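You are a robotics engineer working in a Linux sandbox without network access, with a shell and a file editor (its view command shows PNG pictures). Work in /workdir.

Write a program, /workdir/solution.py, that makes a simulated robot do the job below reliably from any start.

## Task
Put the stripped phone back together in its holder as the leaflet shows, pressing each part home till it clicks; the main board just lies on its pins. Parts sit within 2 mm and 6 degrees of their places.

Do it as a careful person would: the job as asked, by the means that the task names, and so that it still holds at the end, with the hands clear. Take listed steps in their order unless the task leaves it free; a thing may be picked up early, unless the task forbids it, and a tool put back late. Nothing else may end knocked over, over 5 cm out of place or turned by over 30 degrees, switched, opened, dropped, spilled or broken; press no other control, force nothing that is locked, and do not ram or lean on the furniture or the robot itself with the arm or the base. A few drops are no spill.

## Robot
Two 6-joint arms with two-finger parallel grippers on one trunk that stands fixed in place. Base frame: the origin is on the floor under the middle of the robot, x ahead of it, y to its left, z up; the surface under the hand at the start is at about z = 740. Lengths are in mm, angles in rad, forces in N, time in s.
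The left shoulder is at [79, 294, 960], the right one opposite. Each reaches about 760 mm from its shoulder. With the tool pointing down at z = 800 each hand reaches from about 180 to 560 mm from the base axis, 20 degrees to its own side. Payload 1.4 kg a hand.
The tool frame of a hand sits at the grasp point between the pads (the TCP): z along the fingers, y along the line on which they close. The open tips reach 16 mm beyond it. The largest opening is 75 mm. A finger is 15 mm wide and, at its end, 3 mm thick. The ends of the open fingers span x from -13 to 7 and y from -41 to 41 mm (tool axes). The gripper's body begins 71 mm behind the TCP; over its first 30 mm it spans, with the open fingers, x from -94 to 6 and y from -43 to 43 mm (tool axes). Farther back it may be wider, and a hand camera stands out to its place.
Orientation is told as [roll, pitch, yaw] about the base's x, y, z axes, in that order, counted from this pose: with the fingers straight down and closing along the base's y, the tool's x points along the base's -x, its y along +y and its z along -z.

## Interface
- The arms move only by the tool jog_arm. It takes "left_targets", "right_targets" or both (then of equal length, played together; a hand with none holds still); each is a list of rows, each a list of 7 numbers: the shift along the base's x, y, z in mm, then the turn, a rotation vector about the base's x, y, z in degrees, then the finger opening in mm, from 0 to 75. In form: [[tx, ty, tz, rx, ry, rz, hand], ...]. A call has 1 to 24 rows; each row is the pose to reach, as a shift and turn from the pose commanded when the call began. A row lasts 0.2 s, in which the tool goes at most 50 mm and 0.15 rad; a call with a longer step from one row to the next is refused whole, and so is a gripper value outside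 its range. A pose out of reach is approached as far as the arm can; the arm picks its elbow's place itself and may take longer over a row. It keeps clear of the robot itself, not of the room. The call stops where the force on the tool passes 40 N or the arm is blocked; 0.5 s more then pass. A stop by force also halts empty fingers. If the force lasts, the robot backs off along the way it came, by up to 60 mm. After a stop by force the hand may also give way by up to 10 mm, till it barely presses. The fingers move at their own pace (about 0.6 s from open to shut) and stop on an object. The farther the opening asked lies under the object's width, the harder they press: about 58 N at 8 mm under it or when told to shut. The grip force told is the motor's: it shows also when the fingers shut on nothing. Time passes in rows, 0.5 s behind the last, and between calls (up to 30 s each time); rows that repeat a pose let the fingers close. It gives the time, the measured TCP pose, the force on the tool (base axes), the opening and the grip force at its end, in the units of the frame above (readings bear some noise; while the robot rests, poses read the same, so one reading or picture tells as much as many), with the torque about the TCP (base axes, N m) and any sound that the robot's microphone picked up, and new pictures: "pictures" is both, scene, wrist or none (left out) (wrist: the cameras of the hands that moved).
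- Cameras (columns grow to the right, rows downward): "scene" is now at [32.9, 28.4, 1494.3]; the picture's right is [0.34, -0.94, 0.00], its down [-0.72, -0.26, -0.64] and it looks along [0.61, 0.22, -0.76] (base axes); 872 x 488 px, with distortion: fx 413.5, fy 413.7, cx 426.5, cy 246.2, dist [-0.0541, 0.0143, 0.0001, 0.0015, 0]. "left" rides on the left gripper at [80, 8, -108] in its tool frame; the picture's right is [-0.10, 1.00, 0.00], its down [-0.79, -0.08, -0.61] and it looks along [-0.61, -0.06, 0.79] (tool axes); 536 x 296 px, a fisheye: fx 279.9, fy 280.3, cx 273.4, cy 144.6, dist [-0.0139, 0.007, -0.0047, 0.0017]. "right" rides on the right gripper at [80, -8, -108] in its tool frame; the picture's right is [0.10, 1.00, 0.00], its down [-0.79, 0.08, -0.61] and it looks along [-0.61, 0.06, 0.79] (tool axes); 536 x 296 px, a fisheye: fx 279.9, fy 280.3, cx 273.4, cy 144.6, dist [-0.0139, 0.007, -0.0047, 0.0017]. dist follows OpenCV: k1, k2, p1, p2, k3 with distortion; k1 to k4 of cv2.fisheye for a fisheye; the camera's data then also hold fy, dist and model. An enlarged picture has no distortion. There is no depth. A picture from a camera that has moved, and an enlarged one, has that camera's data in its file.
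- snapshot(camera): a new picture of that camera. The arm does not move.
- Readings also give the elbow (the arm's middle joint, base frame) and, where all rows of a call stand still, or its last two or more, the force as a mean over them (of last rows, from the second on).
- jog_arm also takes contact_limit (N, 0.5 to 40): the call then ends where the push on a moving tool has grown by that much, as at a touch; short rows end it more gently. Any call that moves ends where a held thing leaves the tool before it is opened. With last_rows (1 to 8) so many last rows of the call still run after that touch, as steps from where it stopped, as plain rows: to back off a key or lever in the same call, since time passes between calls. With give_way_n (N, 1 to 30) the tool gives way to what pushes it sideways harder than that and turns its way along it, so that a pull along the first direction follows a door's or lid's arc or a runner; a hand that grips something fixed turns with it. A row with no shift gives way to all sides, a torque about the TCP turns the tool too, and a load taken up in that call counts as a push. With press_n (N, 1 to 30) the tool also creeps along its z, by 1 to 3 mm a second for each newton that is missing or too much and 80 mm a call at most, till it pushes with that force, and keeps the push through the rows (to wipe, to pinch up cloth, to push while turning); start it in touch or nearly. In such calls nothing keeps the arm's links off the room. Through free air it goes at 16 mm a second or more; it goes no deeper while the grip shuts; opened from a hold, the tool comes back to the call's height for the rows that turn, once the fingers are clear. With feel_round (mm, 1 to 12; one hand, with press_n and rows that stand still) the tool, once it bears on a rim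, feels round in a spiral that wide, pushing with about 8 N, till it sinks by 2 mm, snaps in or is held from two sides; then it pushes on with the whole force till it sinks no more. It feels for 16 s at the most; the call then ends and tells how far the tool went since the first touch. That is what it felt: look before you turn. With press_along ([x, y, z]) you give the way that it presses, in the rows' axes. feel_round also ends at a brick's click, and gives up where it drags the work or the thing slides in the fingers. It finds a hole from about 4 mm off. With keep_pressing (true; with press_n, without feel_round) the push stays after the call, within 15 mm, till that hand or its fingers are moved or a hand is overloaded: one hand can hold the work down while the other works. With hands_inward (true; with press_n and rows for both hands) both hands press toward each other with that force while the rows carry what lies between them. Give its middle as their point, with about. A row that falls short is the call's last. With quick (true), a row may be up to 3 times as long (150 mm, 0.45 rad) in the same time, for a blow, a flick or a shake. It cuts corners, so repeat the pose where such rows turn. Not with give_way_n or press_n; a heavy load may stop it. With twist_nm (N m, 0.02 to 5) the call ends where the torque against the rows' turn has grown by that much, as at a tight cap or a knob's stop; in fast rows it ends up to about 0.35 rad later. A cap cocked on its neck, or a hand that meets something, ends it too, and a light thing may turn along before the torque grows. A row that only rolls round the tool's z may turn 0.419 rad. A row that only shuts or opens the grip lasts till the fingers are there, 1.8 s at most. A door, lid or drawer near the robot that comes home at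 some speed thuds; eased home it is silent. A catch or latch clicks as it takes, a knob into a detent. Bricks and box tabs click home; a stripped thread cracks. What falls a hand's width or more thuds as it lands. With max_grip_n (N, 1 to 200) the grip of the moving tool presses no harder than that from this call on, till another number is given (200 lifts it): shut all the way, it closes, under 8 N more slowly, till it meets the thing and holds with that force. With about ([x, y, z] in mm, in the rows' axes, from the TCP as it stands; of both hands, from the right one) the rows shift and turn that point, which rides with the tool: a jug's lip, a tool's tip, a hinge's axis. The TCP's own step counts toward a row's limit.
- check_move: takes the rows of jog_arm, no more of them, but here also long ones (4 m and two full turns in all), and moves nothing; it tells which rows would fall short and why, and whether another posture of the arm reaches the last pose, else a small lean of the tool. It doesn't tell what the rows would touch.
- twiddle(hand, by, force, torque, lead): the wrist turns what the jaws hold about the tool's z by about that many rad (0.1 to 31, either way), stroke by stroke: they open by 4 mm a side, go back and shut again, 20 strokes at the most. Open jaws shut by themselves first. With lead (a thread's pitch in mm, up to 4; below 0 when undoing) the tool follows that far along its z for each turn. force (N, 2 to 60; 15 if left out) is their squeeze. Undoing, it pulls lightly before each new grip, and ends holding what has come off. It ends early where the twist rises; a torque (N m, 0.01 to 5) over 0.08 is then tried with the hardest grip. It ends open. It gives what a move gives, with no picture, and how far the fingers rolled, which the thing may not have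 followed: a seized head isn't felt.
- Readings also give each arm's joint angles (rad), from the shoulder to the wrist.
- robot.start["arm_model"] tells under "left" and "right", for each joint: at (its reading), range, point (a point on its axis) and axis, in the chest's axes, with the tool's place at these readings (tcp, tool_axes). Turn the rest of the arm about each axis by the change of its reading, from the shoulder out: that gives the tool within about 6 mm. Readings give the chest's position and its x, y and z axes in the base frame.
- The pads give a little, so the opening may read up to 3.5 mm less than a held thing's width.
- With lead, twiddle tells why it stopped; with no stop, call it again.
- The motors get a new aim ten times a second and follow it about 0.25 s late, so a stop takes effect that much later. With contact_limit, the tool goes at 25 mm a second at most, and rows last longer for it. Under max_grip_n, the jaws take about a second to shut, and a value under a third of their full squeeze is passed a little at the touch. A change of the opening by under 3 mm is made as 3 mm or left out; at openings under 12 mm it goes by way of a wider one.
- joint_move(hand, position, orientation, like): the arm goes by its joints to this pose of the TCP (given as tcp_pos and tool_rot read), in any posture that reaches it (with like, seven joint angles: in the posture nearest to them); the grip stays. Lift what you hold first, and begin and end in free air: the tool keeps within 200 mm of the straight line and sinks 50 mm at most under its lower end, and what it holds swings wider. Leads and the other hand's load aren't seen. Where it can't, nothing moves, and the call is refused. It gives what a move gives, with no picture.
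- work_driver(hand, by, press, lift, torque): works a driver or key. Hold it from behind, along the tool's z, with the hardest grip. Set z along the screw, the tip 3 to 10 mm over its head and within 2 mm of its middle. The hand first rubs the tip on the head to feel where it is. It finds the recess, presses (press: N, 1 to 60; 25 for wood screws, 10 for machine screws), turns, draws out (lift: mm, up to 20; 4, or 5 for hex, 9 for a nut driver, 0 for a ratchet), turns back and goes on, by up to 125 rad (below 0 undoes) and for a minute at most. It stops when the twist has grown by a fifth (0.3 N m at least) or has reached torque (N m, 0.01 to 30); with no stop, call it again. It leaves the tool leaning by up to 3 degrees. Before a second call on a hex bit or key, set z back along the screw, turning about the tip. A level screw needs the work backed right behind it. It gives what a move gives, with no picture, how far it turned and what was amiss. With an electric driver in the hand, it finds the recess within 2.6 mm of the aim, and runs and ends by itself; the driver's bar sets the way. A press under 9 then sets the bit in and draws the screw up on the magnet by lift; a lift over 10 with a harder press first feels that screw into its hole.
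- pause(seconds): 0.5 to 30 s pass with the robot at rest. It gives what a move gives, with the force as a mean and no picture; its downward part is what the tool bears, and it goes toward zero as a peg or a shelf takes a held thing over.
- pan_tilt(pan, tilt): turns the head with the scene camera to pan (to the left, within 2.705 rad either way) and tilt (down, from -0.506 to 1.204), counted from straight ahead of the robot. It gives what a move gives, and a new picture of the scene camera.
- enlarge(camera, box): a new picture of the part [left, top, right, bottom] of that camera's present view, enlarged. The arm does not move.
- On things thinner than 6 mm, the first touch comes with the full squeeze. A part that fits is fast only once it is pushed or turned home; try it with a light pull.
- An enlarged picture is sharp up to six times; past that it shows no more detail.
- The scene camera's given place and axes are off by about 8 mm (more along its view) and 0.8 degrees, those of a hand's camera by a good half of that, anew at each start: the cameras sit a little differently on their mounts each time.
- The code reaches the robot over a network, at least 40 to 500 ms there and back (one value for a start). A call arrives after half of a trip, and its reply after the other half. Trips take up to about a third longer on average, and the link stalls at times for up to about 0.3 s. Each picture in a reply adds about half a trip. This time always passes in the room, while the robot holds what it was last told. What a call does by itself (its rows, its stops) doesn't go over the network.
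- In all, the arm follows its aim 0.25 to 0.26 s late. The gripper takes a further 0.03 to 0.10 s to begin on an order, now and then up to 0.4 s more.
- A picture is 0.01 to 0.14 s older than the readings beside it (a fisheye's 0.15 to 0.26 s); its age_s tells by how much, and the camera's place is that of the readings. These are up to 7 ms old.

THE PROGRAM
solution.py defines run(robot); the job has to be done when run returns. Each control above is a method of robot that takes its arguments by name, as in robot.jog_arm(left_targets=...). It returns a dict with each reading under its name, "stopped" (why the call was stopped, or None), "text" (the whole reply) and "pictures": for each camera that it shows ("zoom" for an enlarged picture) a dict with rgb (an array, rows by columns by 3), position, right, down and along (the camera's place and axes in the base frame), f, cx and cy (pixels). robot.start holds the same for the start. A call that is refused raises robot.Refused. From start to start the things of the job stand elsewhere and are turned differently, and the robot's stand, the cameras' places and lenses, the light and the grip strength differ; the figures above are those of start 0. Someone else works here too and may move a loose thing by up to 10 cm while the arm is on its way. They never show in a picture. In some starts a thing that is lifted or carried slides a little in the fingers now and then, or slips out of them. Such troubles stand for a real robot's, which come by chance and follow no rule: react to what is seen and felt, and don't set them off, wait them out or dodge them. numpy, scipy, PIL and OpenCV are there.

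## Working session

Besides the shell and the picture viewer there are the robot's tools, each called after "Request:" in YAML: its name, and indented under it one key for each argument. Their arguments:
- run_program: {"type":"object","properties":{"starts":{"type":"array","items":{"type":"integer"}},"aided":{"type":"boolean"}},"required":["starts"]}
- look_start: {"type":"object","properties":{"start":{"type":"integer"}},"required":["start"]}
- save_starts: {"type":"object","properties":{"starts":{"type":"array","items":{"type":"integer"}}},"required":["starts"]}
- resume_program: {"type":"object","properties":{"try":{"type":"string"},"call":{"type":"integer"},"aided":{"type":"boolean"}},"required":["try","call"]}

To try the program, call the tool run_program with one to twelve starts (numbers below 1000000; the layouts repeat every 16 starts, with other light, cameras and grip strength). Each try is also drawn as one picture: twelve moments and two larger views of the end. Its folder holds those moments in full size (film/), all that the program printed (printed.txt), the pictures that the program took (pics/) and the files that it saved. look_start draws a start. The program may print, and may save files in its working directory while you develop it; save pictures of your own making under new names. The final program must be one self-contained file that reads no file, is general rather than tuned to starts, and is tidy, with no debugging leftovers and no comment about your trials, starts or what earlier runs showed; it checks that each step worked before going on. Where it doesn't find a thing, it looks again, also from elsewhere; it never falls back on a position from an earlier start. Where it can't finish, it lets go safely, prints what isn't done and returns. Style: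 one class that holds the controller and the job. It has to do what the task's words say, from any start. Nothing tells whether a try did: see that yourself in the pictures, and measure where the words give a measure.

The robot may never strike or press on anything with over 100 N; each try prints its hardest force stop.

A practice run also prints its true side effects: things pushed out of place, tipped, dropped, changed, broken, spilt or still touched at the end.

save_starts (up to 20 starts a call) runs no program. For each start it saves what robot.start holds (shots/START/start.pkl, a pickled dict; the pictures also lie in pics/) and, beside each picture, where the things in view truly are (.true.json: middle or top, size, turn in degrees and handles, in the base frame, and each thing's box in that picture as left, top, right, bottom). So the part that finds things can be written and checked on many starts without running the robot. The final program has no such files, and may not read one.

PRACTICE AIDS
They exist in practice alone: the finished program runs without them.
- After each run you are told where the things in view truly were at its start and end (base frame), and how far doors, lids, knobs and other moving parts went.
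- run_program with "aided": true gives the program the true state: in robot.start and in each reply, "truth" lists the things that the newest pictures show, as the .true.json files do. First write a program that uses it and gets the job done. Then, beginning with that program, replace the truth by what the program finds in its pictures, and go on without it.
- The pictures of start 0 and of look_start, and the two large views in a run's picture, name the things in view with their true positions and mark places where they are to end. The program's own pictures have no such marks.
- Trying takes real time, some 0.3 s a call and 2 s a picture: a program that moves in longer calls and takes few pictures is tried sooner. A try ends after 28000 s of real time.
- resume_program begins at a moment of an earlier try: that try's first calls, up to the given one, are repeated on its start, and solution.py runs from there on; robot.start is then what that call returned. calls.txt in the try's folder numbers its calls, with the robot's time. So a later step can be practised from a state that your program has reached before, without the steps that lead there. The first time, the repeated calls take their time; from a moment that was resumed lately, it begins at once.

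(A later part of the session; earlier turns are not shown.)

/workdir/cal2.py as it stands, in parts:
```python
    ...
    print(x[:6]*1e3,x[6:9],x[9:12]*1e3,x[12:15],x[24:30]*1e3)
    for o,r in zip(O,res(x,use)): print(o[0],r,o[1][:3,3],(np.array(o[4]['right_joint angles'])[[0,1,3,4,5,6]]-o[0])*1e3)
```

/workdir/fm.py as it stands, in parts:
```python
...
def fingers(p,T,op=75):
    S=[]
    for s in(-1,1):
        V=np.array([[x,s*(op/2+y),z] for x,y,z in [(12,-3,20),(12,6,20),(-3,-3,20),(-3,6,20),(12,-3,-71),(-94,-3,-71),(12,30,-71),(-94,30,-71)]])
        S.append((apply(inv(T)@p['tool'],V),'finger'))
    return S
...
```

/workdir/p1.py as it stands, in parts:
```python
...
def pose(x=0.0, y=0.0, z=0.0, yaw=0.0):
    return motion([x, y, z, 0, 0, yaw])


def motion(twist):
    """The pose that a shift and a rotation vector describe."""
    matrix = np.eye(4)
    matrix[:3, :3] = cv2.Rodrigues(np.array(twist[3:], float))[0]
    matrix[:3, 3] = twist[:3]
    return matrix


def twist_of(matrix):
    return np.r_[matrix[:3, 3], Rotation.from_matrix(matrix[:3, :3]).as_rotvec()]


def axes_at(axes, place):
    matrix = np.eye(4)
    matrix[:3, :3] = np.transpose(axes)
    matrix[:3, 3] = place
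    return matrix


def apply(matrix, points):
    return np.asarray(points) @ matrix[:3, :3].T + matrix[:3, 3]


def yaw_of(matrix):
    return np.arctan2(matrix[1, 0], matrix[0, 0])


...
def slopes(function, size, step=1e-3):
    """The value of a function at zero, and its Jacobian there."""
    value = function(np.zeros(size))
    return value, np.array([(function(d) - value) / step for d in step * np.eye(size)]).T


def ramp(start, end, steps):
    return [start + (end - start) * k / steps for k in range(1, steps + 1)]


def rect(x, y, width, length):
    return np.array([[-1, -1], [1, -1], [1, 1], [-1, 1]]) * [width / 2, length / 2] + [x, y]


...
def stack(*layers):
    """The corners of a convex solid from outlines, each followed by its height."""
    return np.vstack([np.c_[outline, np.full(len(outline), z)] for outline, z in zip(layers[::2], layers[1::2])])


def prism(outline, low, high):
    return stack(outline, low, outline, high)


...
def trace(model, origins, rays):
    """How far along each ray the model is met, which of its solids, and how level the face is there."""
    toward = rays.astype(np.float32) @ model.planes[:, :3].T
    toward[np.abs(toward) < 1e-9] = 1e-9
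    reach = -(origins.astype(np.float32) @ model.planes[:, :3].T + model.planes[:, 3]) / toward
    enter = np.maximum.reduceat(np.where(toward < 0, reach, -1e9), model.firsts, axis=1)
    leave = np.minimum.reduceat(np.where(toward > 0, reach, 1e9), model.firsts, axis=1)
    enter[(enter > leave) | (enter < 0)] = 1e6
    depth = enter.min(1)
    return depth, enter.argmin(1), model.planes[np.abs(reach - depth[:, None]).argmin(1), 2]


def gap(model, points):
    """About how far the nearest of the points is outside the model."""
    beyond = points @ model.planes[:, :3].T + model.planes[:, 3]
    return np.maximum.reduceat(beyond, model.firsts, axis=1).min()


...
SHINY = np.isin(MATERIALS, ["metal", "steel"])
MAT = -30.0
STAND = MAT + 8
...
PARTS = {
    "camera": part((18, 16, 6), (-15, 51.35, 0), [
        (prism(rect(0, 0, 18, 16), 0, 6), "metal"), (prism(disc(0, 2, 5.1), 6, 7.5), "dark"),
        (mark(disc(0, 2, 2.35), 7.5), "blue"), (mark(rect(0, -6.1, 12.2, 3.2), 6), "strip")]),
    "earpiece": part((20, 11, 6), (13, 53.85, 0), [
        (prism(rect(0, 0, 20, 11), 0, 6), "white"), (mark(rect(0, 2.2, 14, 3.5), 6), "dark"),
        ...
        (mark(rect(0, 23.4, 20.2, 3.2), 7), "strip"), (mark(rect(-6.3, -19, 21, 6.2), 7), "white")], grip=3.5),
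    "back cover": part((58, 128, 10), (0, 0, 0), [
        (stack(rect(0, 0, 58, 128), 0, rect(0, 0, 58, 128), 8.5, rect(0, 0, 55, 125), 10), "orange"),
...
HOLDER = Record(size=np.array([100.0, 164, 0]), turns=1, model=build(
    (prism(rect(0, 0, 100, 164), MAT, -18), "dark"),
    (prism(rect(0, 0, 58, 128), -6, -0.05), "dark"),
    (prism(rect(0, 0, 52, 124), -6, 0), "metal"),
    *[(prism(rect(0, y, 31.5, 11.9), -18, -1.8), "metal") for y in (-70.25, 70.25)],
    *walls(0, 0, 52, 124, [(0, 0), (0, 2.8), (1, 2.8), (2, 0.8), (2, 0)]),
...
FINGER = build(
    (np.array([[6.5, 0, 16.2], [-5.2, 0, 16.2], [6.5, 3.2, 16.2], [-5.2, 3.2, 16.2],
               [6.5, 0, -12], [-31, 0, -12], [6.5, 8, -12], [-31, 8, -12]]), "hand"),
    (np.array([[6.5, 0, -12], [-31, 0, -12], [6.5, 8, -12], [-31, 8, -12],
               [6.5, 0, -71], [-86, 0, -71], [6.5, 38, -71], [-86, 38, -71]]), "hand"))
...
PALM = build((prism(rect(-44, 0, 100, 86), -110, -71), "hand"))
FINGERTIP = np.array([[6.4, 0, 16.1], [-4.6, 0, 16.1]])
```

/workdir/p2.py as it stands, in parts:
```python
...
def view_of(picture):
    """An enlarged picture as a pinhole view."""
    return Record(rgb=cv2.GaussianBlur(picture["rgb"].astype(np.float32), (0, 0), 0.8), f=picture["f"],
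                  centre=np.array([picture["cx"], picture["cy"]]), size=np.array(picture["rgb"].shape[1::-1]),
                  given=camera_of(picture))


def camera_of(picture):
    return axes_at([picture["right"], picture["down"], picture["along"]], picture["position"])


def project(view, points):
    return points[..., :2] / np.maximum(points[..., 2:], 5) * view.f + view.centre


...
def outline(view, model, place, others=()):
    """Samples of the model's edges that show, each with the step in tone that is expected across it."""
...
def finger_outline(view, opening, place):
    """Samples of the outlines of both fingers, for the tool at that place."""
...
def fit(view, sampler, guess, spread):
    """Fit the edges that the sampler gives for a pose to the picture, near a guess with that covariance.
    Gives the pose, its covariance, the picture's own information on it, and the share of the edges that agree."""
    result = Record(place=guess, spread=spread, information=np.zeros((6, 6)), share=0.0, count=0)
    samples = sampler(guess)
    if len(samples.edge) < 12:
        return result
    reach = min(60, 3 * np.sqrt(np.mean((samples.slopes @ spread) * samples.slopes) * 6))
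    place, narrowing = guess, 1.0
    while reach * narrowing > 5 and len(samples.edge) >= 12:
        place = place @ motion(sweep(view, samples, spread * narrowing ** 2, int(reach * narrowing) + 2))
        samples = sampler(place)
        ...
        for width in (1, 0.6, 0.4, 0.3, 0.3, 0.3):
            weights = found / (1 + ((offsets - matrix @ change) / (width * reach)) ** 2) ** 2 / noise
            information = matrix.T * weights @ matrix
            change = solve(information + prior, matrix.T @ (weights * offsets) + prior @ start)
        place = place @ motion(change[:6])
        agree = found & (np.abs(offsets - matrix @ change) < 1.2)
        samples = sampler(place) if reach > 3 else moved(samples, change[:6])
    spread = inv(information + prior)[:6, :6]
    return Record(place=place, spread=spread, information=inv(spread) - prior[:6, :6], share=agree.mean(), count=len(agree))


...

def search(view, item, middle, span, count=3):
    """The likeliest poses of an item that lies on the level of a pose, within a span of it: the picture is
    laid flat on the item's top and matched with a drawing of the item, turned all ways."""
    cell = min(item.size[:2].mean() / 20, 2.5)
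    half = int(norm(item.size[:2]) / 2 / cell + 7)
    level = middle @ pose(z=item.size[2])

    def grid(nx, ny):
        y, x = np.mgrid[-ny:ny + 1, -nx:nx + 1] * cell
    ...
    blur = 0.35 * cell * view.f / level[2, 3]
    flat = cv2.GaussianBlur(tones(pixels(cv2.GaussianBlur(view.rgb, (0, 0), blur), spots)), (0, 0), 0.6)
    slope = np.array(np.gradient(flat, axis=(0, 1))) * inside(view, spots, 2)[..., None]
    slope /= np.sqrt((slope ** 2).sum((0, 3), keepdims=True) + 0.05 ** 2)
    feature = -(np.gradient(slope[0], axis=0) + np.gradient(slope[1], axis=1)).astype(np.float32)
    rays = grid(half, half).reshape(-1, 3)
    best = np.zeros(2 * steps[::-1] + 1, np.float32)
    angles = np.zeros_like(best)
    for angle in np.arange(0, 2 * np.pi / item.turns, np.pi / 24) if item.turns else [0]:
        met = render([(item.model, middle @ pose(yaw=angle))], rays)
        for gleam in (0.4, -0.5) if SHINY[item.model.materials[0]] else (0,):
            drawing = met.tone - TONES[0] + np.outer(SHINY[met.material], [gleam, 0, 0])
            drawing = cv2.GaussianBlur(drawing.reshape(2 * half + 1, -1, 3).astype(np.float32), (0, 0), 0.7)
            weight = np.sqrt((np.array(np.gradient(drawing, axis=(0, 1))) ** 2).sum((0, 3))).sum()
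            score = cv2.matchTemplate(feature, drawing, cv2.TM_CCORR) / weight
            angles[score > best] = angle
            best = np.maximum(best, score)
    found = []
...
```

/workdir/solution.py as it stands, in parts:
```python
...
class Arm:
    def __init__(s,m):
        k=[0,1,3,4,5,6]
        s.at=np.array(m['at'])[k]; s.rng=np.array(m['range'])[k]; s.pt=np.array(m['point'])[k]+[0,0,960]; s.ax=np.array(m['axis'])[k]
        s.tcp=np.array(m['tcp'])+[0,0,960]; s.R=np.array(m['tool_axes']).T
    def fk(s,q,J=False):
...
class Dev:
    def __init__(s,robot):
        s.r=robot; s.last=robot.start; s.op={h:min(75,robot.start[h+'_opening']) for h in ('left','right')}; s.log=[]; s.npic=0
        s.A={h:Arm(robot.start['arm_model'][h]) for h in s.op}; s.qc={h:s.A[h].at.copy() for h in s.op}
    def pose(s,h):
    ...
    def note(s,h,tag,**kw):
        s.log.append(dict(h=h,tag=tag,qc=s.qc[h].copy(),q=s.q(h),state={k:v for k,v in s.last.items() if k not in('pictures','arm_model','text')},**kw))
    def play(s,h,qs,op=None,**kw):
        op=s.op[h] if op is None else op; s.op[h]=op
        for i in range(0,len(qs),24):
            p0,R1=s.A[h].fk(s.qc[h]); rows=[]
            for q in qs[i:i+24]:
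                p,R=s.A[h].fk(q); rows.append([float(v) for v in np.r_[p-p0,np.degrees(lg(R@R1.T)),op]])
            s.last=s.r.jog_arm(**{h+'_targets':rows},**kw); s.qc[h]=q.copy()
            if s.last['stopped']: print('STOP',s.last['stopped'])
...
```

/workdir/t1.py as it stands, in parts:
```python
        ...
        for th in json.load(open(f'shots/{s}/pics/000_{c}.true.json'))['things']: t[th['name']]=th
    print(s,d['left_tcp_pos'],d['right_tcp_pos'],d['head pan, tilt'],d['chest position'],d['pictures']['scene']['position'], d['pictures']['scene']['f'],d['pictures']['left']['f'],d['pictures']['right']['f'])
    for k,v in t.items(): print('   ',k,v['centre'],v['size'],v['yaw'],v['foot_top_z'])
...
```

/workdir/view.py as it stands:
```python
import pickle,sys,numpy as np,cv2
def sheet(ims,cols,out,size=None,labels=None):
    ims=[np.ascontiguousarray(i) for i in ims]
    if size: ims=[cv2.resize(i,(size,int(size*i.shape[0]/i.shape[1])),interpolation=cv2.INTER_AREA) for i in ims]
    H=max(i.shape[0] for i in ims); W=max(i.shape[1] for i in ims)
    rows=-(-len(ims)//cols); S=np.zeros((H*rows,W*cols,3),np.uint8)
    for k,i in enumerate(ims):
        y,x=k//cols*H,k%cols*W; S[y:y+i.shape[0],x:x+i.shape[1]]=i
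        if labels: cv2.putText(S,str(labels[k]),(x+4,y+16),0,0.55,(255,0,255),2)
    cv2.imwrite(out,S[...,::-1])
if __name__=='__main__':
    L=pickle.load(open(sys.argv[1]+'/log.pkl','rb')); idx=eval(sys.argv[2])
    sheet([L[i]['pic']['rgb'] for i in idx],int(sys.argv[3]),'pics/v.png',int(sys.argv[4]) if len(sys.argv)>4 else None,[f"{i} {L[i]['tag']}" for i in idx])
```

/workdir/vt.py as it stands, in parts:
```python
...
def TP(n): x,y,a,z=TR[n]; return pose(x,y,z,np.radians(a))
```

```bash
cd /workdir && python3 - <<'E'
s=open('p2.py').read()
s=s.replace("def search(view, item, middle, span, count=3):","def search(view, item, middle, span, swing=np.pi, count=1):")
s=s.replace('''    for angle in np.arange(0, 2 * np.pi / item.turns, np.pi / 24) if item.turns else [0]:
''','''    swing = min(swing, np.pi / item.turns) if item.turns else 0
    for angle in np.linspace(-swing, swing, 2 * int(np.ceil(swing / 0.132)) + 1):
''')
s=s.replace("return Record(place=place, spread=spread, information=inv(spread) - prior[:6, :6], share=agree.mean(), count=len(agree))","return Record(place=place, spread=spread, share=agree.mean(), count=len(agree))")
s=s.replace("information=np.zeros((6, 6)), ","").replace("Gives the pose, its covariance, the picture's own information on it, and the share of the edges that agree.","Gives the pose, its covariance, and the share and number of the samples that agree.")
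open('p2.py','w').write(s)
s=open('p1.py').read()
s=s.replace('''    return depth, enter.argmin(1), model.planes[np.abs(reach - depth[:, None]).argmin(1), 2]
''','''    level = model.planes[np.abs(reach - depth[:, None]).argmin(1), 2] if model.shade else np.ones(len(rays))
    return depth, enter.argmin(1), level
''')
s=s.replace('''def ramp(''','''def variances(*deviations):
    return np.diag(np.square(deviations))


def carried(spread, matrix):
    """The covariance of a twist about the axes of a pose, told in the axes in which that pose is given."""
    slope = slopes(lambda twist: twist_of(matrix @ motion(twist) @ inv(matrix)), 6, 1e-6)[1]
    return slope @ spread @ slope.T


def ramp(''')
s=s.replace('''FINGERTIP = np.array([[6.4, 0, 16.1], [-4.6, 0, 16.1]])
''','''PAD = np.array([(x, 0, z) for x in np.arange(6.4, -24, -0.5) for z in np.arange(16.1, 0, -0.5)
                if x > -4.7 - 0.91 * (16.1 - z)])
FINGER_POINTS = np.vstack([np.linspace(a, b, 12) for a, b in FINGER.edges])
WRIST_POINTS = np.array([*itertools.product((-94, 6), (-43, 43), (-71, -101)),
                         *itertools.product((60, 100), (-28, 0, 28), (-92, -135))])
MIRROR = np.diag([1.0, -1, 1, 1])
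DOWN = axes_at([[0, -1, 0], [-1, 0, 0], [0, 0, -1]], [0, 0, 0])


def hand_scene(tool, opening):
    finger = pose(y=opening / 2)
    return [(FINGER, tool @ finger), (FINGER, tool @ MIRROR @ finger), (PALM, tool)]


def hand_points(opening):
    finger = FINGER_POINTS + [0, opening / 2, 0]
    return np.vstack([finger, finger * [1, -1, 1], WRIST_POINTS])


def fingers_at(place, turn, lean, depth):
    """The tool's pose with its pads that deep below a place, turned about the vertical and leaning forward."""
    tool = pose(yaw=turn) @ motion([0, 0, 0, lean, 0, 0]) @ DOWN
    pad = apply(tool, PAD)
    lowest = pad[:, 2].min()
    tool[:3, 3] = -np.r_[pad[pad[:, 2] <= lowest + depth, :2].mean(0), lowest + depth]
    return pose(*place) @ tool
''')
open('p1.py','w').write(s)
E
cat > p3.py <<'E'


# -------------------------------------------------------------------------------------- kinematics

JOINTS = [0, 1, 3, 4, 5, 6]
SHOULDER = np.arange(6) == 1
STIFFNESS = np.array([80, 80, 80, 15, 10, 8]) * 1e3
FRICTION = np.array([5, 20, 12, 11, 12, 9]) * 1e-3
RUN_UP = np.array([35, 85, 65, 60, 60, 45]) * 1e-3
SCATTER = np.array([1.5, 3.5, 6, 3.5, 2, 2]) * 1e-3


def forward(arm, angles):
    """The tool's pose in the base frame, and the twist of the TCP for each joint."""
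    chain, axes, points = arm.chest, [], []
    for axis, point, turn in zip(arm.axes, arm.points, angles - arm.zero):
        axes.append(chain[:3, :3] @ axis)
        points.append(apply(chain, point))
        step = motion([0, 0, 0, *axis * turn])
        step[:3, 3] = point - step[:3, :3] @ point
        chain = chain @ step
    tool = chain @ arm.tool
    return tool, np.vstack([np.cross(axes, tool[:3, 3] - points).T, np.transpose(axes)])


def shift_and_turn(start, end):
    return np.r_[end[:3, 3] - start[:3, 3], twist_of(end @ inv(start))[3:]]


def backward(arm, target, angles=(0.3, 0.8, 1.3, 0.8, 1.57, 0)):
    """The joint angles for a pose in the base frame, or None."""
    angles, weights = np.array(angles, float), np.repeat([1, 200], 3)
    for _ in range(40):
        tool, jacobian = forward(arm, angles)
        error, jacobian = weights * shift_and_turn(tool, target), jacobian * weights[:, None]
        if norm(error) < 0.01:
            return angles
        step = solve(jacobian.T @ jacobian + 20 * np.eye(6), jacobian.T @ error)
        angles = angles + step * min(1, 0.4 / np.abs(step).max())
        angles[2] = max(angles[2], 0.05)
    return None


def leeway(arm, angles):
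    """How far the joints are from their limits and the elbow from being straight."""
    if angles is None:
        return -1.0
    return min((angles - arm.range[:, 0]).min(), (arm.range[:, 1] - angles).min(), (angles[2] - 0.3) / 2)


def tool_read(reading, name):
    turn = Rotation.from_euler("xyz", reading[name + "_tool_rot"]).as_matrix() @ np.diag([-1, 1, -1])
    return axes_at(turn.T, reading[name + "_tcp_pos"])
E
cat > p4.py <<'E'


# ------------------------------------------------------------------------------------------ the job

SAFE = 38.0
HOVER = 16.0
PARKED = np.array([-0.3, 0.05, 1.8, 1.25, 1.57, -0.3])
WOBBLE = variances(0.4, 0.4, 0.4, 0.003, 0.003, 0.003)


class Trouble(Exception):
    """A step has not worked."""


class PhoneAssembly:
    """Finds the parts, and puts them into the phone one by one.

    A Kalman filter holds the phone's place in the base frame and, for each arm, the offsets of its joints, of its
    camera, and what remains near its present posture. Every picture of a thing at a known height corrects it.
    """

    def __init__(self, robot):
        self.robot = robot
        self.reading = robot.start
        self.arms = [self.new_arm(name, 4 + 18 * k) for k, name in enumerate(("left", "right"))]
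        self.state = np.zeros(40)
        self.spread = variances(12, 12, 12, 0.02, *([0.035] * 6 + [0.3] * 3 + [0.004] * 3 + [0.4] * 3 + [0.003] * 3) * 2)
        self.places = {}
        self.seated = []
        self.sounds = []

    def new_arm(self, name, first):
        model = self.reading["arm_model"][name]
        zero = np.array(model["at"])[JOINTS]
        return Record(name=name, side=1 if name == "right" else -1, zero=zero, range=np.array(model["range"])[JOINTS],
                      axes=np.array(model["axis"])[JOINTS], points=np.array(model["point"])[JOINTS],
                      tool=axes_at(model["tool_axes"], model["tcp"]),
                      chest=axes_at(self.reading["chest axes"], self.reading["chest position"]),
                      lens=self.reading["pictures"][name],
                      mount=inv(tool_read(self.reading, name)) @ camera_of(self.reading["pictures"][name]),
                      offsets=slice(first, first + 6), slack=slice(first + 6, first + 12), local=slice(first + 12, first + 18),
                      command=zero, angles=zero, opening=min(75.0, self.reading[name + "_opening"]),
                      lag=np.outer([-1, 1], FRICTION) + [0, 0.005, 0, 0, 0, 0], landings=np.zeros((2, 6)), load=None)

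    # -- where things are

    def tool(self, arm, angles=None, change=0):
        state = self.state + change
        angles = arm.angles if angles is None else angles
        return inv(pose(*state[:4])) @ forward(arm, angles + state[arm.offsets])[0] @ motion(state[arm.local])

    def camera(self, arm, change=0):
        return self.tool(arm, change=change) @ motion((self.state + change)[arm.slack]) @ arm.mount

    def angles_for(self, arm, tool):
        angles = backward(arm, pose(*self.state[:4]) @ tool @ inv(motion(self.state[arm.local])))
        return None if angles is None else angles - self.state[arm.offsets]

    def width(self, arm):
        return self.reading[arm.name + "_opening"]

    def lowest(self, arm, angles):
        """The height of the lowest point of the hand and of what it holds."""
        points = hand_points(arm.opening)
        if arm.load:
            points = np.vstack([points, apply(arm.load.place, PARTS[arm.load.name].model.edges[:, 0])])
        return apply(self.tool(arm, angles), points)[:, 2].min()

    def raised(self, arm, angles, height):
        """These angles with the shoulder raised till nothing is under that height."""
        for _ in range(3):
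            angles = angles - SHOULDER * max(0, height - self.lowest(arm, angles)) / 540
        return angles

    def things(self, but=None):
        return [(HOLDER.model, np.eye(4))] + [(PARTS[name].model, place) for name, place in self.places.items() if name != but]

    def clearance(self, tool, opening, but=None):
        points = apply(tool, hand_points(opening))
        return min(gap(model, apply(inv(place), points)) for model, place in self.things(but))

    # -- moving

    def play(self, arm, path, opening=None):
        """Command these joint angles, one set to a row."""
        arm.opening = arm.opening if opening is None else float(np.clip(opening, 0, 75))
        for first in range(0, len(path), 24):
            start, part_of_path = forward(arm, arm.command)[0], path[first:first + 24]
            rows = [[*shift_and_turn(start, forward(arm, angles)[0]) * np.repeat([1, 180 / np.pi], 3), arm.opening]
                    for angles in part_of_path]
            arm.command = part_of_path[-1]
            self.take(self.robot.jog_arm(**{arm.name + "_targets": np.array(rows).tolist()}))
            if self.reading["stopped"]:
                raise Trouble(f"the {arm.name} arm was stopped ({self.reading['stopped']})")

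    def take(self, reading):
        """Take in new readings; what was learned about a posture fades as the arm leaves it."""
        self.reading = reading
        if reading.get("sound"):
            self.sounds.append(reading["sound"])
        for arm in self.arms:
            angles = backward(arm, tool_read(reading, arm.name), np.array(reading[arm.name + "_joint angles"])[JOINTS])
            kept = np.exp(-norm(angles - arm.angles) / 0.3)
            self.state[arm.local] *= kept
            self.spread[arm.local] *= kept
            self.spread[:, arm.local] *= kept
            self.spread[arm.local, arm.local] += (1 - kept ** 2) * WOBBLE
            arm.angles = angles

    def steps(self, arm, start, end, pace=1.0):
        move = shift_and_turn(forward(arm, start)[0], forward(arm, end)[0])
        size = max(norm(move[:3]) / 30, norm(move[3:]) / 0.1, np.abs(end - start).max() / 0.09)
        return ramp(start, end, int(size / pace) + 1)

    def travel(self, arm, goal, opening=None, height=SAFE):
        """Go to these angles over everything on the mat."""
        for other in self.arms:
            if other is not arm and goal is not PARKED and norm(other.command - PARKED) > 0.1:
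                self.travel(other, PARKED)
        corners = [arm.command, *(self.raised(arm, angles, height)
                                  for angles in [arm.command, *self.steps(arm, arm.command, goal)]), goal]
        path = [angles for start, end in zip(corners, corners[1:]) if norm(end - start) > 1e-3
                for angles in self.steps(arm, start, end)]
        arm.landings = np.minimum(arm.landings, 1)
        self.play(arm, path + [goal] * 2, opening)

    def approach(self, arm, goal, moving):
        """Bring some joints to their goals with a run-up, always from the same side so that their friction holds
        them back alike; then take the strain off them, so that they stay."""
        way = np.ones(6)
        way[4] = -np.sign(forward(arm, goal)[1][2, 4] or 1)
        way[5] = np.sign(goal[5] or 1)
        learned = (way > 0).astype(int), np.arange(6)
        aim = np.where(moving, goal + arm.lag[learned], arm.command)
        back = aim - moving * way * np.maximum(RUN_UP, 2 * np.abs(arm.lag[learned]) + 0.025)
        self.play(arm, ramp(arm.command, back, 2) + [back] + ramp(back, aim, 8 if moving[1:3].any() else 4)
                  + [aim] * 2 + [aim - moving * way * FRICTION])
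        arm.landings[learned] += moving
        arm.lag[learned] += moving * np.clip(goal - arm.angles, -0.03, 0.03) / np.minimum(arm.landings[learned] + 0.4, 5)

    def line_up(self, arm, held, goal, weights, tolerance):
        """Set all joints but the shoulder so that lowering it takes a pose in the hand to a goal.
        Gives the error that remains, by these weights, and the shoulder's angle at the goal."""
        ideal = self.angles_for(arm, goal @ inv(held))
        if leeway(arm, ideal) < 0:
            raise Trouble("the place is out of reach")
        slope = slopes(lambda change: twist_of(inv(goal) @ self.tool(arm, ideal + change) @ held), 6)[1]
        sink = slope[2] / slope[2, 1]
        slope = (slope - np.outer(slope[:, 1], sink)) * np.array(weights)[:, None]
        for attempt in itertools.count():
            off = (arm.angles - ideal) * ~SHOULDER
            if norm(slope @ off) < tolerance * (1 + attempt / 10) or attempt == 16:
                return norm(slope @ off), ideal[1] - sink @ off, attempt
            options = []
            for chosen in itertools.product([False, True], repeat=5):
                moving = np.insert(chosen, 1, False)
                free, aim = slope[:, moving], off * ~moving
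                aim[moving] = -solve(free.T @ free + 100 * np.eye(moving.sum()), free.T @ slope @ aim)
                if moving.any():
                    options.append((norm(slope @ aim) ** 2 + 0.25 * norm(free * SCATTER[moving]) ** 2, len(options), moving, aim))
            _, _, moving, aim = min(options)
            self.approach(arm, ideal + aim, moving)

    def hover(self, arm, tool, height, opening=None):
        """Come to rest over a pose of the tool, with only the shoulder raised."""
        goal = self.angles_for(arm, tool)
        if leeway(arm, goal) < 0:
            raise Trouble("the place is out of reach")
        self.travel(arm, self.raised(arm, goal, max(SAFE, height + 20)), opening)
        self.approach(arm, self.raised(arm, goal, height), np.ones(6, bool))

    def grip(self, arm, opening):
        self.play(arm, [arm.command] * 5, opening)

    # -- looking

    def enlarge(self, camera, middle, width, height):
        limit = np.array(self.robot.start["pictures"][camera]["rgb"].shape[1::-1])
        size = np.minimum([width, height], limit)
        corner = np.clip(middle - size / 2, 0, limit - size)
        return view_of(self.robot.enlarge(camera=camera, box=[int(v) for v in (*corner, *corner + size)])["pictures"]["zoom"])

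    def look(self, arm, points, widest=200):
        """An enlarged picture of these points from a hand's camera."""
        seen = apply(inv(self.camera(arm)), points)
        aside = norm(seen[:, :2], axis=1, keepdims=True)
        spots = seen[:, :2] / aside * np.arctan2(aside, seen[:, 2:]) * arm.lens["f"] + [arm.lens["cx"], arm.lens["cy"]]
        size = np.clip(np.ptp(spots, axis=0).max(), 90, widest)
        return self.enlarge(arm.name, (spots.min(0) + spots.max(0)) / 2, size, size)

    def scene_of(self, arm, but=None):
        """What may hide a thing from a hand's camera, in that camera's axes."""
        back = inv(self.camera(arm))
        tool = back @ self.tool(arm)
        scene = hand_scene(tool, self.width(arm)) + [(model, back @ place) for model, place in self.things(but)[1:]]
        if arm.load and arm.load.name != but:
            scene.append((PARTS[arm.load.name].model, tool @ arm.load.place))
        return scene

    def observe(self, arm, view, name, place, own, needed=0.6):
        """Fit a part, or without a name the holder, near a place that is known to within its own covariance.
        Corrects the filter, and gives the fit with its pose in the phone's axes; None if it is not there."""
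        model, others = PARTS.get(name, HOLDER).model, self.scene_of(arm, name)

        def mismatch(change, seen):
            return twist_of(inv(seen) @ inv(self.camera(arm, change)) @ place)

        guess = inv(self.camera(arm)) @ place
        slope = slopes(lambda change: mismatch(change, guess), 40)[1]
        prior = slope @ self.spread @ slope.T + own
        result = self.match(view, name, model, others, guess, prior)
        if result.share < needed:
            return None
        gain = self.spread @ slope.T @ inv(prior)
        change = np.zeros(40)
        for _ in range(4):
            change = gain @ (slope @ change - mismatch(change, result.place))
        self.state = self.state + change
        self.spread = self.spread - gain @ (prior - result.spread) @ gain.T
        result.place = self.camera(arm) @ result.place
        return result

    def match(self, view, name, model, others, guess, prior):
        return fit(view, lambda place: outline(view, model, place, others), guess, prior)

    def survey(self):
        """Find the holder and the parts with the scene camera."""
        for arm in self.arms:
            self.travel(arm, PARKED, 75, -np.inf)
        view = view_of(self.robot.pan_tilt(pan=0.0, tilt=0.97)["pictures"]["scene"])
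        _, holder = search(view, HOLDER, inv(view.given) @ pose(500, 0, 740 - MAT), (220, 320))[0]
        middle, scale = project(view, holder[:3, 3]), view.f / holder[2, 3]
        wide = self.enlarge("scene", middle, 640 * scale, 360 * scale)
        result = self.match(wide, None, HOLDER.model, [], holder, variances(4, 4, 14, 0.015, 0.015, 0.06))
        holder = wide.given @ result.place
        self.state[:4] = *holder[:3, 3], yaw_of(holder)
        for name in sorted(PARTS, key=lambda name: SHINY[PARTS[name].model.materials].all()):
            level = result.place @ pose(z=MAT if name == "back cover" else STAND)
            for score, place in search(wide, PARTS[name], level, (290, 150), count=6):
                place = inv(result.place) @ place
                if all(norm(place[:2, 3] - other[:2, 3]) > 15 for other in self.places.values()):
                    self.places[name] = place
                    break

    def calibrate(self, arm):
        """Find how the hand's camera sits from the fingers, and the joints' offsets from views of the holder."""
        self.travel(arm, self.angles_for(arm, fingers_at((arm.side * 170, -85, 50), arm.side * -1.0, -0.4, 0)), 66)
        view = self.look(arm, apply(self.tool(arm), [[6, -48, 20], [6, 48, 20], [-40, 0, -22]]))
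        tool = inv(arm.mount)
        result = fit(view, lambda place: finger_outline(view, self.width(arm), place), tool,
                     carried(variances(4, 4, 6, 0.008, 0.008, 0.008), arm.mount))
        if result.share < 0.8:
            raise Trouble("the fingers are not to be seen")
        arm.mount = inv(result.place)
        for number, (y, z, turn, lean) in enumerate([(-35, 60, -1.2, -0.5), (-30, 45, 0.5, 0.25), (0, 30, 0, 0.5)]):
            self.travel(arm, self.angles_for(arm, fingers_at((0, y, z), arm.side * turn, lean, 0)), 75)
            view = self.look(arm, stack(rect(0, 0, 70, 150), 0))
            if number == 0:
                back = inv(self.camera(arm))
                _, found = search(view, HOLDER, back, (50, 50), 0.14)[0]
                self.state[arm.local] = twist_of(inv(self.tool(arm)) @ inv(inv(back) @ found) @ self.tool(arm))
                self.absorb(arm)
            if not self.observe(arm, view, None, np.eye(4), 1e-6 * np.eye(6)):
                raise Trouble("the holder is not to be seen")

    def absorb(self, arm):
        """Move the state, without making it surer, so that it explains a large local error."""
        target = self.tool(arm)
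        self.state[arm.local] = 0
        for _ in range(3):
            error, slope = slopes(lambda change: twist_of(inv(target) @ self.tool(arm, change=change)), 40)
            own = variances(1, 1, 10, 0.05, 0.05, 0.05)
            self.state = self.state - self.spread @ slope.T @ solve(slope @ self.spread @ slope.T + own, error)

    # -- planning

    def plans(self, name):
        """Ways to take a part from where it lies and put it into its seat, the best first."""
        item, place, found = PARTS[name], self.places[name], []
        for arm, quarter, lean in itertools.product(self.arms, range(4), np.radians(np.arange(-34, 43, 4))):
            turn = quarter * np.pi / 2
            width = item.size[quarter % 2]
            if width > 66:
                continue
            grasp = fingers_at((0, 0, item.size[2]), turn, lean, item.grip)
            seat = self.angles_for(arm, item.seat @ grasp)
            if leeway(arm, seat) < 0.04:
                continue
            for yaw in np.arange(0, 2 * np.pi, 2 * np.pi / (item.turns or 12)):
                start = place @ pose(yaw=yaw)
                room = min(leeway(arm, seat), leeway(arm, self.angles_for(arm, start @ grasp)))
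                if room < 0.04:
                    continue
                clear = min(self.clearance(item.seat @ grasp @ pose(z=-1), width + 3, name),
                            self.clearance(start @ grasp, width + 12, name))
                cost = lean + 0.5 * abs(lean) + 8 * max(0, 0.16 - room) + max(0, 0.3 - clear)
                found.append(Record(arm=arm, grasp=grasp, start=start, width=width, turn=turn, lean=lean, cost=cost, room=room, clear=clear))
        return sorted(found, key=lambda plan: plan.cost)

    # -- the steps

    def corners(self, name, place, margin):
        size = PARTS[name].size
        return apply(place, prism(rect(0, 0, *size[:2] + 2 * margin), -1, size[2] + 1))

    def pick(self, name, plan):
        arm, item, place = plan.arm, PARTS[name], plan.start
        self.hover(arm, place @ plan.grasp, place[2, 3] + item.size[2] + 14, plan.width + 14)
        view = self.look(arm, self.corners(name, place, 8))
        result = self.observe(arm, view, name, place, variances(2, 2, 0.2, 0.004, 0.004, 0.04 if item.turns else 1e-3))
        if not result:
            raise Trouble(f"the {name} is not where it was")
        place = self.places[name] = result.place
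        frame = pose(z=item.size[2], yaw=plan.turn)
        held = inv(plan.grasp) @ frame
        error, shoulder, tries = self.line_up(arm, held, place @ frame, [0.4, 0.7, 0, 8, 10, 10], 0.5)
        for attempt in range(12):
            self.approach(arm, SHOULDER * shoulder + ~SHOULDER * arm.angles, SHOULDER)
            off = twist_of(inv(place @ frame) @ self.tool(arm) @ held)
            self.note("pick", error, tries, off)
            if abs(off[2]) < 0.5 + attempt / 20:
                break
        self.grip(arm, plan.width - 4)
        off = twist_of(inv(place @ frame) @ self.tool(arm) @ held)
        self.note("gripped", off, self.width(arm), self.reading[arm.name + "_gripper_force"])
        if not plan.width - 3.2 < self.width(arm) < plan.width + 1.5:
            raise Trouble(f"the {name} was not gripped")
        arm.load = Record(name=name, place=held @ inv(motion(off * [0, 1, 1, 1, 0, 0])) @ inv(frame),
                          spread=carried(variances(0.25, 0.6, 0.6, 0.04, 0.01, 0.01 if item.turns else 1e-3), frame))
        del self.places[name]

    def check_load(self, arm, view):
        """Measure how the part sits in the fingers."""
        load, back = arm.load, inv(self.camera(arm)) @ self.tool(arm)
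        others = [(model, place) for model, place in self.scene_of(arm, load.name)] + [(HOLDER.model, inv(self.camera(arm)))]
        result = self.match(view, load.name, PARTS[load.name].model, others, back @ load.place, load.spread)
        if result.share < 0.5:
            raise Trouble(f"the {load.name} is not in the fingers")
        self.note("in hand", twist_of(inv(back @ load.place) @ result.place))
        load.place = inv(back) @ result.place

    def insert(self, name, plan):
        arm, item = plan.arm, PARTS[name]
        mouth = item.seat @ pose(z=item.mouth)
        self.hover(arm, mouth @ inv(arm.load.place), HOVER)
        self.check_load(arm, self.look(arm, self.corners(name, self.tool(arm) @ arm.load.place, 3)))
        view = self.look(arm, self.corners(name, item.seat, 24))
        if not self.observe(arm, view, None, np.eye(4), 1e-6 * np.eye(6)):
            raise Trouble("the holder is not to be seen")
        reach = item.size[:2] / 2
        error, shoulder, tries = self.line_up(arm, arm.load.place, mouth, [1, 1, 0, reach[1], reach[0], norm(reach)], 0.35)
        self.note("lined up", error, tries)
        self.sink(arm, name, shoulder)

    def note(self, *words):
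        pass
E
cat > dev.py <<'E'


import pickle, time
np.set_printoptions(precision=2, suppress=True, linewidth=200)
NAMES = {'main board': 'main board', 'shield': 'processor shield', 'camera': 'camera unit', 'earpiece': 'earpiece unit', 'charging port': 'charging port unit',
         'loudspeaker': 'loudspeaker unit', 'motor': 'vibration motor', 'battery': 'slim battery', 'back cover': 'back cover'}


class Counting:
    def __init__(s, robot):
        s.r = robot; s.start = robot.start; s.Refused = robot.Refused; s.calls = 0; s.zooms = 0; s.truth = {}; s.log = []
    def __getattr__(s, k):
        def call(**kw):
            r = getattr(s.r, k)(**kw); s.calls += 1; s.zooms += k == 'enlarge'
            for t in r.get('truth') or []: s.truth[t['name']] = t
            s.log.append((k, kw, {a: b for a, b in r.items() if a != 'pictures'}))
            return r
        return call


def fmt(w):
    if isinstance(w, np.ndarray) and w.shape == (6,): return str(w * [1, 1, 1, 57.3, 57.3, 57.3])
    if isinstance(w, (float, np.floating)): return f'{w:.2f}'
    return str(w)


class Dev(PhoneAssembly):
    def __init__(s, robot):
        super().__init__(Counting(robot)); s.fits = []; s.t0 = time.time(); s.moves = []
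    def note(s, *w):
        print(f'[{s.robot.calls} {s.reading["time"]:.0f}s]', *map(fmt, w))
    def match(s, view, name, model, others, guess, prior):
        r = super().match(view, name, model, others, guess, prior)
        keys = {id(HOLDER.model): 'holder', id(FINGER): 'finger', id(PALM): 'palm', **{id(p.model): n for n, p in PARTS.items()}}
        s.fits.append(dict(n=s.robot.zooms - 1, call=s.robot.calls, name=name, others=[(keys[id(m)], p) for m, p in others], guess=guess, prior=prior, place=r.place, share=r.share))
        s.note(f'fit#{len(s.fits) - 1}', name, r.share, r.count, twist_of(inv(guess) @ r.place), 'sd', np.sqrt(np.diag(r.spread))[:3])
        return r
    def approach(s, arm, goal, moving):
        before = arm.angles
        super().approach(arm, goal, moving)
        s.moves.append((arm.name, goal, moving, before, arm.angles, arm.lag.copy()))
    def take(s, reading):
        super().take(reading)
        if 'click' in reading['text'] or 'sound' in reading['text'] or 'thud' in reading['text']:
            s.note('HEARD', {k: v for k, v in reading.items() if 'sound' in k or 'hear' in k}, [l for l in reading['text'].split('\n') if 'click' in l or 'sound' in l or 'thud' in l])
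    def save(s):
        pickle.dump(dict(fits=s.fits, moves=s.moves, log=s.robot.log, state=s.state, extra=getattr(s, 'extra', None)), open('log.pkl', 'wb'))
        print('calls', s.robot.calls, 'zooms', s.robot.zooms, 'real', round(time.time() - s.t0), 'cpu', round(time.process_time()))
E
cat > x1.py <<'E'
class X(Dev):
    def sink(s, arm, name, shoulder):
        item = PARTS[name]; s.extra = getattr(s, 'extra', [])
        def off(): return twist_of(inv(item.seat) @ s.tool(arm) @ arm.load.place)
        def rec(tag):
            s.extra.append((name, tag, arm.name, arm.command.copy(), arm.angles.copy(), forward(arm, arm.angles)[1], s.reading[arm.name + '_mean force'] if arm.name + '_mean force' in s.reading else None, s.reading[arm.name + '_torque']))
            s.note(tag, off(), 'F', s.reading[arm.name + '_contact_force'], (arm.command - arm.angles).round(3).tolist(), s.width(arm))
        rec('hover')
        aim = arm.command.copy(); aim[1] = shoulder + arm.lag[1, 1] + (item.mouth + 3) / 540
        s.play(arm, ramp(arm.command, aim, 8) + [aim] * 2); rec('down')
        s.look(arm, s.corners(name, item.seat, 10))
        J = forward(arm, arm.angles)[1]; base = arm.command.copy()
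        tip = apply(s.tool(arm) @ arm.load.place, [0, 0, 3]); T = pose(*s.state[:4]); r = T[:3, :3] @ (tip - s.tool(arm)[:3, 3])
        tau = J.T @ np.r_[0, 0, -1, np.cross(r, [0, 0, -1])]
        for F in (3, 6, 10, 14, 18, 22):
            aim = base + tau * F / STIFFNESS
            s.play(arm, ramp(arm.command, aim, 3) + [aim] * 3); rec(f'F{F}')
            if any('click' in l[2].get('text', '') for l in s.robot.log[-1:]): break
        s.look(arm, s.corners(name, item.seat, 10))
        s.play(arm, ramp(arm.command, base - SHOULDER * .02, 6) + [base - SHOULDER * .02] * 2); rec('relaxed')
        s.grip(arm, arm.opening + 9); rec('open')
        arm.load = None; s.places[name] = item.seat
        up = s.raised(arm, arm.command, 40); s.play(arm, ramp(arm.command, up, 5) + [up] * 2, None)
        s.grip(arm, 50)
        v = s.look(arm, s.corners(name, item.seat, 14))
        s.observe(arm, v, None, np.eye(4), 1e-6 * np.eye(6))
        r = s.observe(arm, v, name, item.seat, variances(1, 1, 1, .1, .1, .05))

def run(robot):
    job = X(robot)
    try:
        job.survey()
        for n, p in job.places.items(): job.note(n, twist_of(p))
        for arm in job.arms:
            job.calibrate(arm); job.note('state', job.state[:4], (job.state[arm.offsets] * 1e3).round(0).tolist(), job.state[arm.slack])
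        for name in ['loudspeaker', 'earpiece']:
            P = job.plans(name)
            for p in P[:3]: job.note(p.arm.name, p.turn, np.degrees(p.lean), p.cost, p.room, p.clear)
            job.pick(name, P[0]); job.insert(name, P[0])
    finally:
        job.save()
E
cat > mk.sh <<'E'
#!/bin/sh
# mk.sh [experiment]: build solution.py; without argument the final program
if [ -n "$1" ]; then cat p1.py p2.py p3.py p4.py dev.py $1 > solution.py; else cat p1.py p2.py p3.py p4.py p5.py > solution.py; fi
python3 -c "import solution"
E
chmod +x mk.sh; ./mk.sh x1.py
cat > t4.py <<'E'
from solution import *
class R:
    Refused=Exception
    start=pickle.load(open('shots/0/start.pkl','rb'))
job=Dev(R()); job.state[:4]=530,-25,776,-np.pi/2
import vt
job.places={n:inv(vt.TF)@vt.TP(n) for n in PARTS}
for a in job.arms:
    print(twist_of(forward(a,PARKED)[0]), job.lowest(a,PARKED))
    print(job.angles_for(a, fingers_at((a.side * 170, -85, 50), a.side * -1.0, -0.4, 0)))
    for (y, z, turn, lean) in [(-35, 60, -1.2, -0.5), (-30, 45, 0.5, 0.25), (0, 30, 0, 0.5)]:
        print(job.angles_for(a, fingers_at((0, y, z), a.side * turn, lean, 0)))
for n in PARTS:
    t=time.time(); P=job.plans(n); print(n,len(P),round(time.time()-t,1))
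    for p in P[:3]: print('   ',p.arm.name,*map(fmt,(np.degrees(p.turn),np.degrees(p.lean),p.cost,p.room,p.clear)),job.angles_for(p.arm,p.start@p.grasp),job.angles_for(p.arm,PARTS[n].seat@p.grasp))
    job.places[n]=PARTS[n].seat
E
python3 t4.py
```

```text
[297.94 387.22 971.97  -0.     3.1    0.02] 179.06201849925495
[0.15 0.87 1.27 1.18 1.21 1.11]
[0.42 1.24 0.54 1.33 1.07 1.62]
None
[0.65 1.1  0.79 0.84 1.87 0.59]
[ 298.35 -386.95  971.96   -0.      3.1    -0.02] 179.04913589062792
[0.03 0.86 1.28 1.22 1.23 1.  ]
[0.32 1.11 0.81 1.25 1.07 1.52]
[0.56 1.07 0.76 1.06 1.59 0.06]
[0.57 0.93 1.12 0.66 1.83 0.51]
camera 3 2.9
    left 0.00 34.00 0.89 0.20 0.79 [0.4  1.02 1.2  0.33 1.62 0.07] [0.59 1.22 0.69 0.71 1.89 0.51]
    left 0.00 38.00 0.99 0.30 0.75 [0.4  0.97 1.33 0.18 1.62 0.07] [0.61 1.13 0.9  0.54 1.93 0.5 ]
    left 0.00 42.00 1.10 0.38 0.70 [0.4  0.93 1.45 0.03 1.63 0.07] [0.62 1.07 1.05 0.38 1.97 0.49]
earpiece 5 1.9
    right 0.00 30.00 0.79 0.27 0.83 [0.31 1.03 1.16 0.43 1.62 0.09] [0.5  1.14 0.83 0.7  1.81 0.45]
    right 0.00 34.00 0.89 0.36 0.79 [0.32 0.97 1.3  0.28 1.63 0.09] [0.51 1.06 1.01 0.53 1.85 0.44]
    right 0.00 26.00 0.89 0.13 0.87 [0.31 1.1  0.99 0.6  1.62 0.09] [0.49 1.27 0.57 0.9  1.78 0.45]
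charging port 21 1.4
    right 0.00 6.00 0.16 0.21 0.98 [0.28 1.15 0.86 1.13 1.68 1.51] [0.55 1.18 0.72 1.16 1.63 0.55]
    right 0.00 10.00 0.26 0.28 0.97 [0.31 1.15 0.86 1.13 1.75 1.53] [0.57 1.08 0.91 1.   1.66 0.56]
    right 90.00 10.00 0.26 0.28 0.97 [ 0.33  1.15  0.85  0.96  1.57 -0.01] [ 0.6   1.07  0.92  1.05  1.43 -0.96]
loudspeaker 35 1.5
    right 270.00 -34.00 -0.16 0.14 0.51 [0.1  1.18 1.05 1.13 1.01 1.18] [0.29 0.86 1.59 0.5  1.01 1.92]
    right 270.00 -30.00 -0.07 0.14 0.58 [0.12 1.13 1.1  1.08 1.08 1.21] [0.31 0.85 1.56 0.55 1.07 1.92]
    right 90.00 -2.00 -0.02 0.16 0.98 [ 0.5   0.9   1.37  0.87  1.61 -1.51] [ 0.63  1.24  0.62  1.3   1.6  -0.94]
motor 182 5.8
    left 270.00 10.00 0.26 0.17 0.97 [ 0.51  0.96  1.23  0.87  1.42 -1.05] [ 0.66  1.21  0.64  1.18  1.43 -0.91]
    left 270.00 10.00 0.26 0.17 0.97 [ 0.5   0.96  1.23  0.8   1.48 -0.54] [ 0.66  1.21  0.64  1.18  1.43 -0.91]
    left 270.00 10.00 0.26 0.17 0.97 [ 0.49  0.96  1.23  0.78  1.56 -0.03] [ 0.66  1.21  0.64  1.18  1.43 -0.91]
main board 11 1.7
    left 0.00 30.00 1.81 0.15 -0.60 [0.41 0.61 1.95 0.13 1.85 0.52] [0.63 1.27 0.59 0.85 1.87 0.56]
    left 0.00 34.00 1.81 0.27 -0.62 [0.42 0.59 2.03 0.02 1.89 0.52] [0.64 1.16 0.83 0.66 1.91 0.55]
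    left 90.00 -30.00 1.87 0.05 -0.98 [0.06 0.77 1.87 0.37 1.06 1.84] [0.38 1.29 0.7  0.94 1.09 2.01]
shield 9 2.1
    right 0.00 30.00 0.83 0.18 0.26 [0.68 1.28 0.66 0.68 1.63 0.11] [0.55 1.05 1.   0.63 1.83 0.49]
    left 0.00 34.00 0.89 0.26 0.42 [0.54 0.98 1.24 0.62 2.09 1.02] [0.64 1.15 0.83 0.67 1.91 0.55]
    right 0.00 34.00 0.89 0.30 0.42 [0.69 1.17 0.91 0.47 1.64 0.11] [0.56 0.99 1.14 0.49 1.87 0.48]
battery 24 1.7
    right 270.00 -30.00 0.35 0.12 -0.02 [-0.06  1.    1.36  0.65  1.06  1.82] [0.32 1.   1.27 0.69 1.08 1.94]
    right 270.00 -34.00 0.36 0.13 -0.10 [-0.08  1.02  1.38  0.61  0.99  1.81] [0.3  1.   1.31 0.63 1.01 1.93]
    right 0.00 14.00 0.37 0.18 1.45 [0.18 1.06 1.04 0.83 1.68 0.44] [0.54 1.21 0.66 1.07 1.7  0.53]
back cover 6 0.8
    left 0.00 26.00 0.68 0.22 3.79 [0.27 0.98 1.27 0.46 1.69 0.25] [0.64 1.17 0.75 0.85 1.84 0.59]
    left 0.00 30.00 0.79 0.32 3.77 [0.28 0.92 1.39 0.32 1.71 0.24] [0.66 1.09 0.93 0.69 1.88 0.59]
    left 0.00 34.00 0.89 0.39 3.75 [0.29 0.88 1.5  0.18 1.73 0.24] [0.67 1.03 1.08 0.55 1.93 0.58]
```

```bash
cd /workdir && python3 - <<'E'
s=open('p4.py').read()
s=s.replace('''    def width(self, arm):''','''    def nearest(self, arm, tool):
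        """The angles for that pose, drawn toward the shoulder as far as is needed to reach it."""
        inward = (apply(inv(pose(*self.state[:4])) @ arm.chest, arm.points[0]) - tool[:3, 3]) * [1, 1, 0]
        for share in np.arange(0, 0.4, 0.02):
            angles = self.angles_for(arm, pose(*inward * share) @ tool)
            if leeway(arm, angles) > 0.13:
                return angles
        raise Trouble("the place is out of reach")

    def width(self, arm):''')
s=s.replace("self.travel(arm, self.angles_for(arm, fingers_at(","self.travel(arm, self.nearest(arm, fingers_at(")
s=s.replace("[(-35, 60, -1.2, -0.5), (-30, 45, 0.5, 0.25), (0, 30, 0, 0.5)]","[(-35, 60, -1.2, -0.5), (-35, 45, 0.4, 0.3), (10, 30, 0, 0.55)]")
open('p4.py','w').write(s)
E
./mk.sh x1.py
```

```text
(no output)
```

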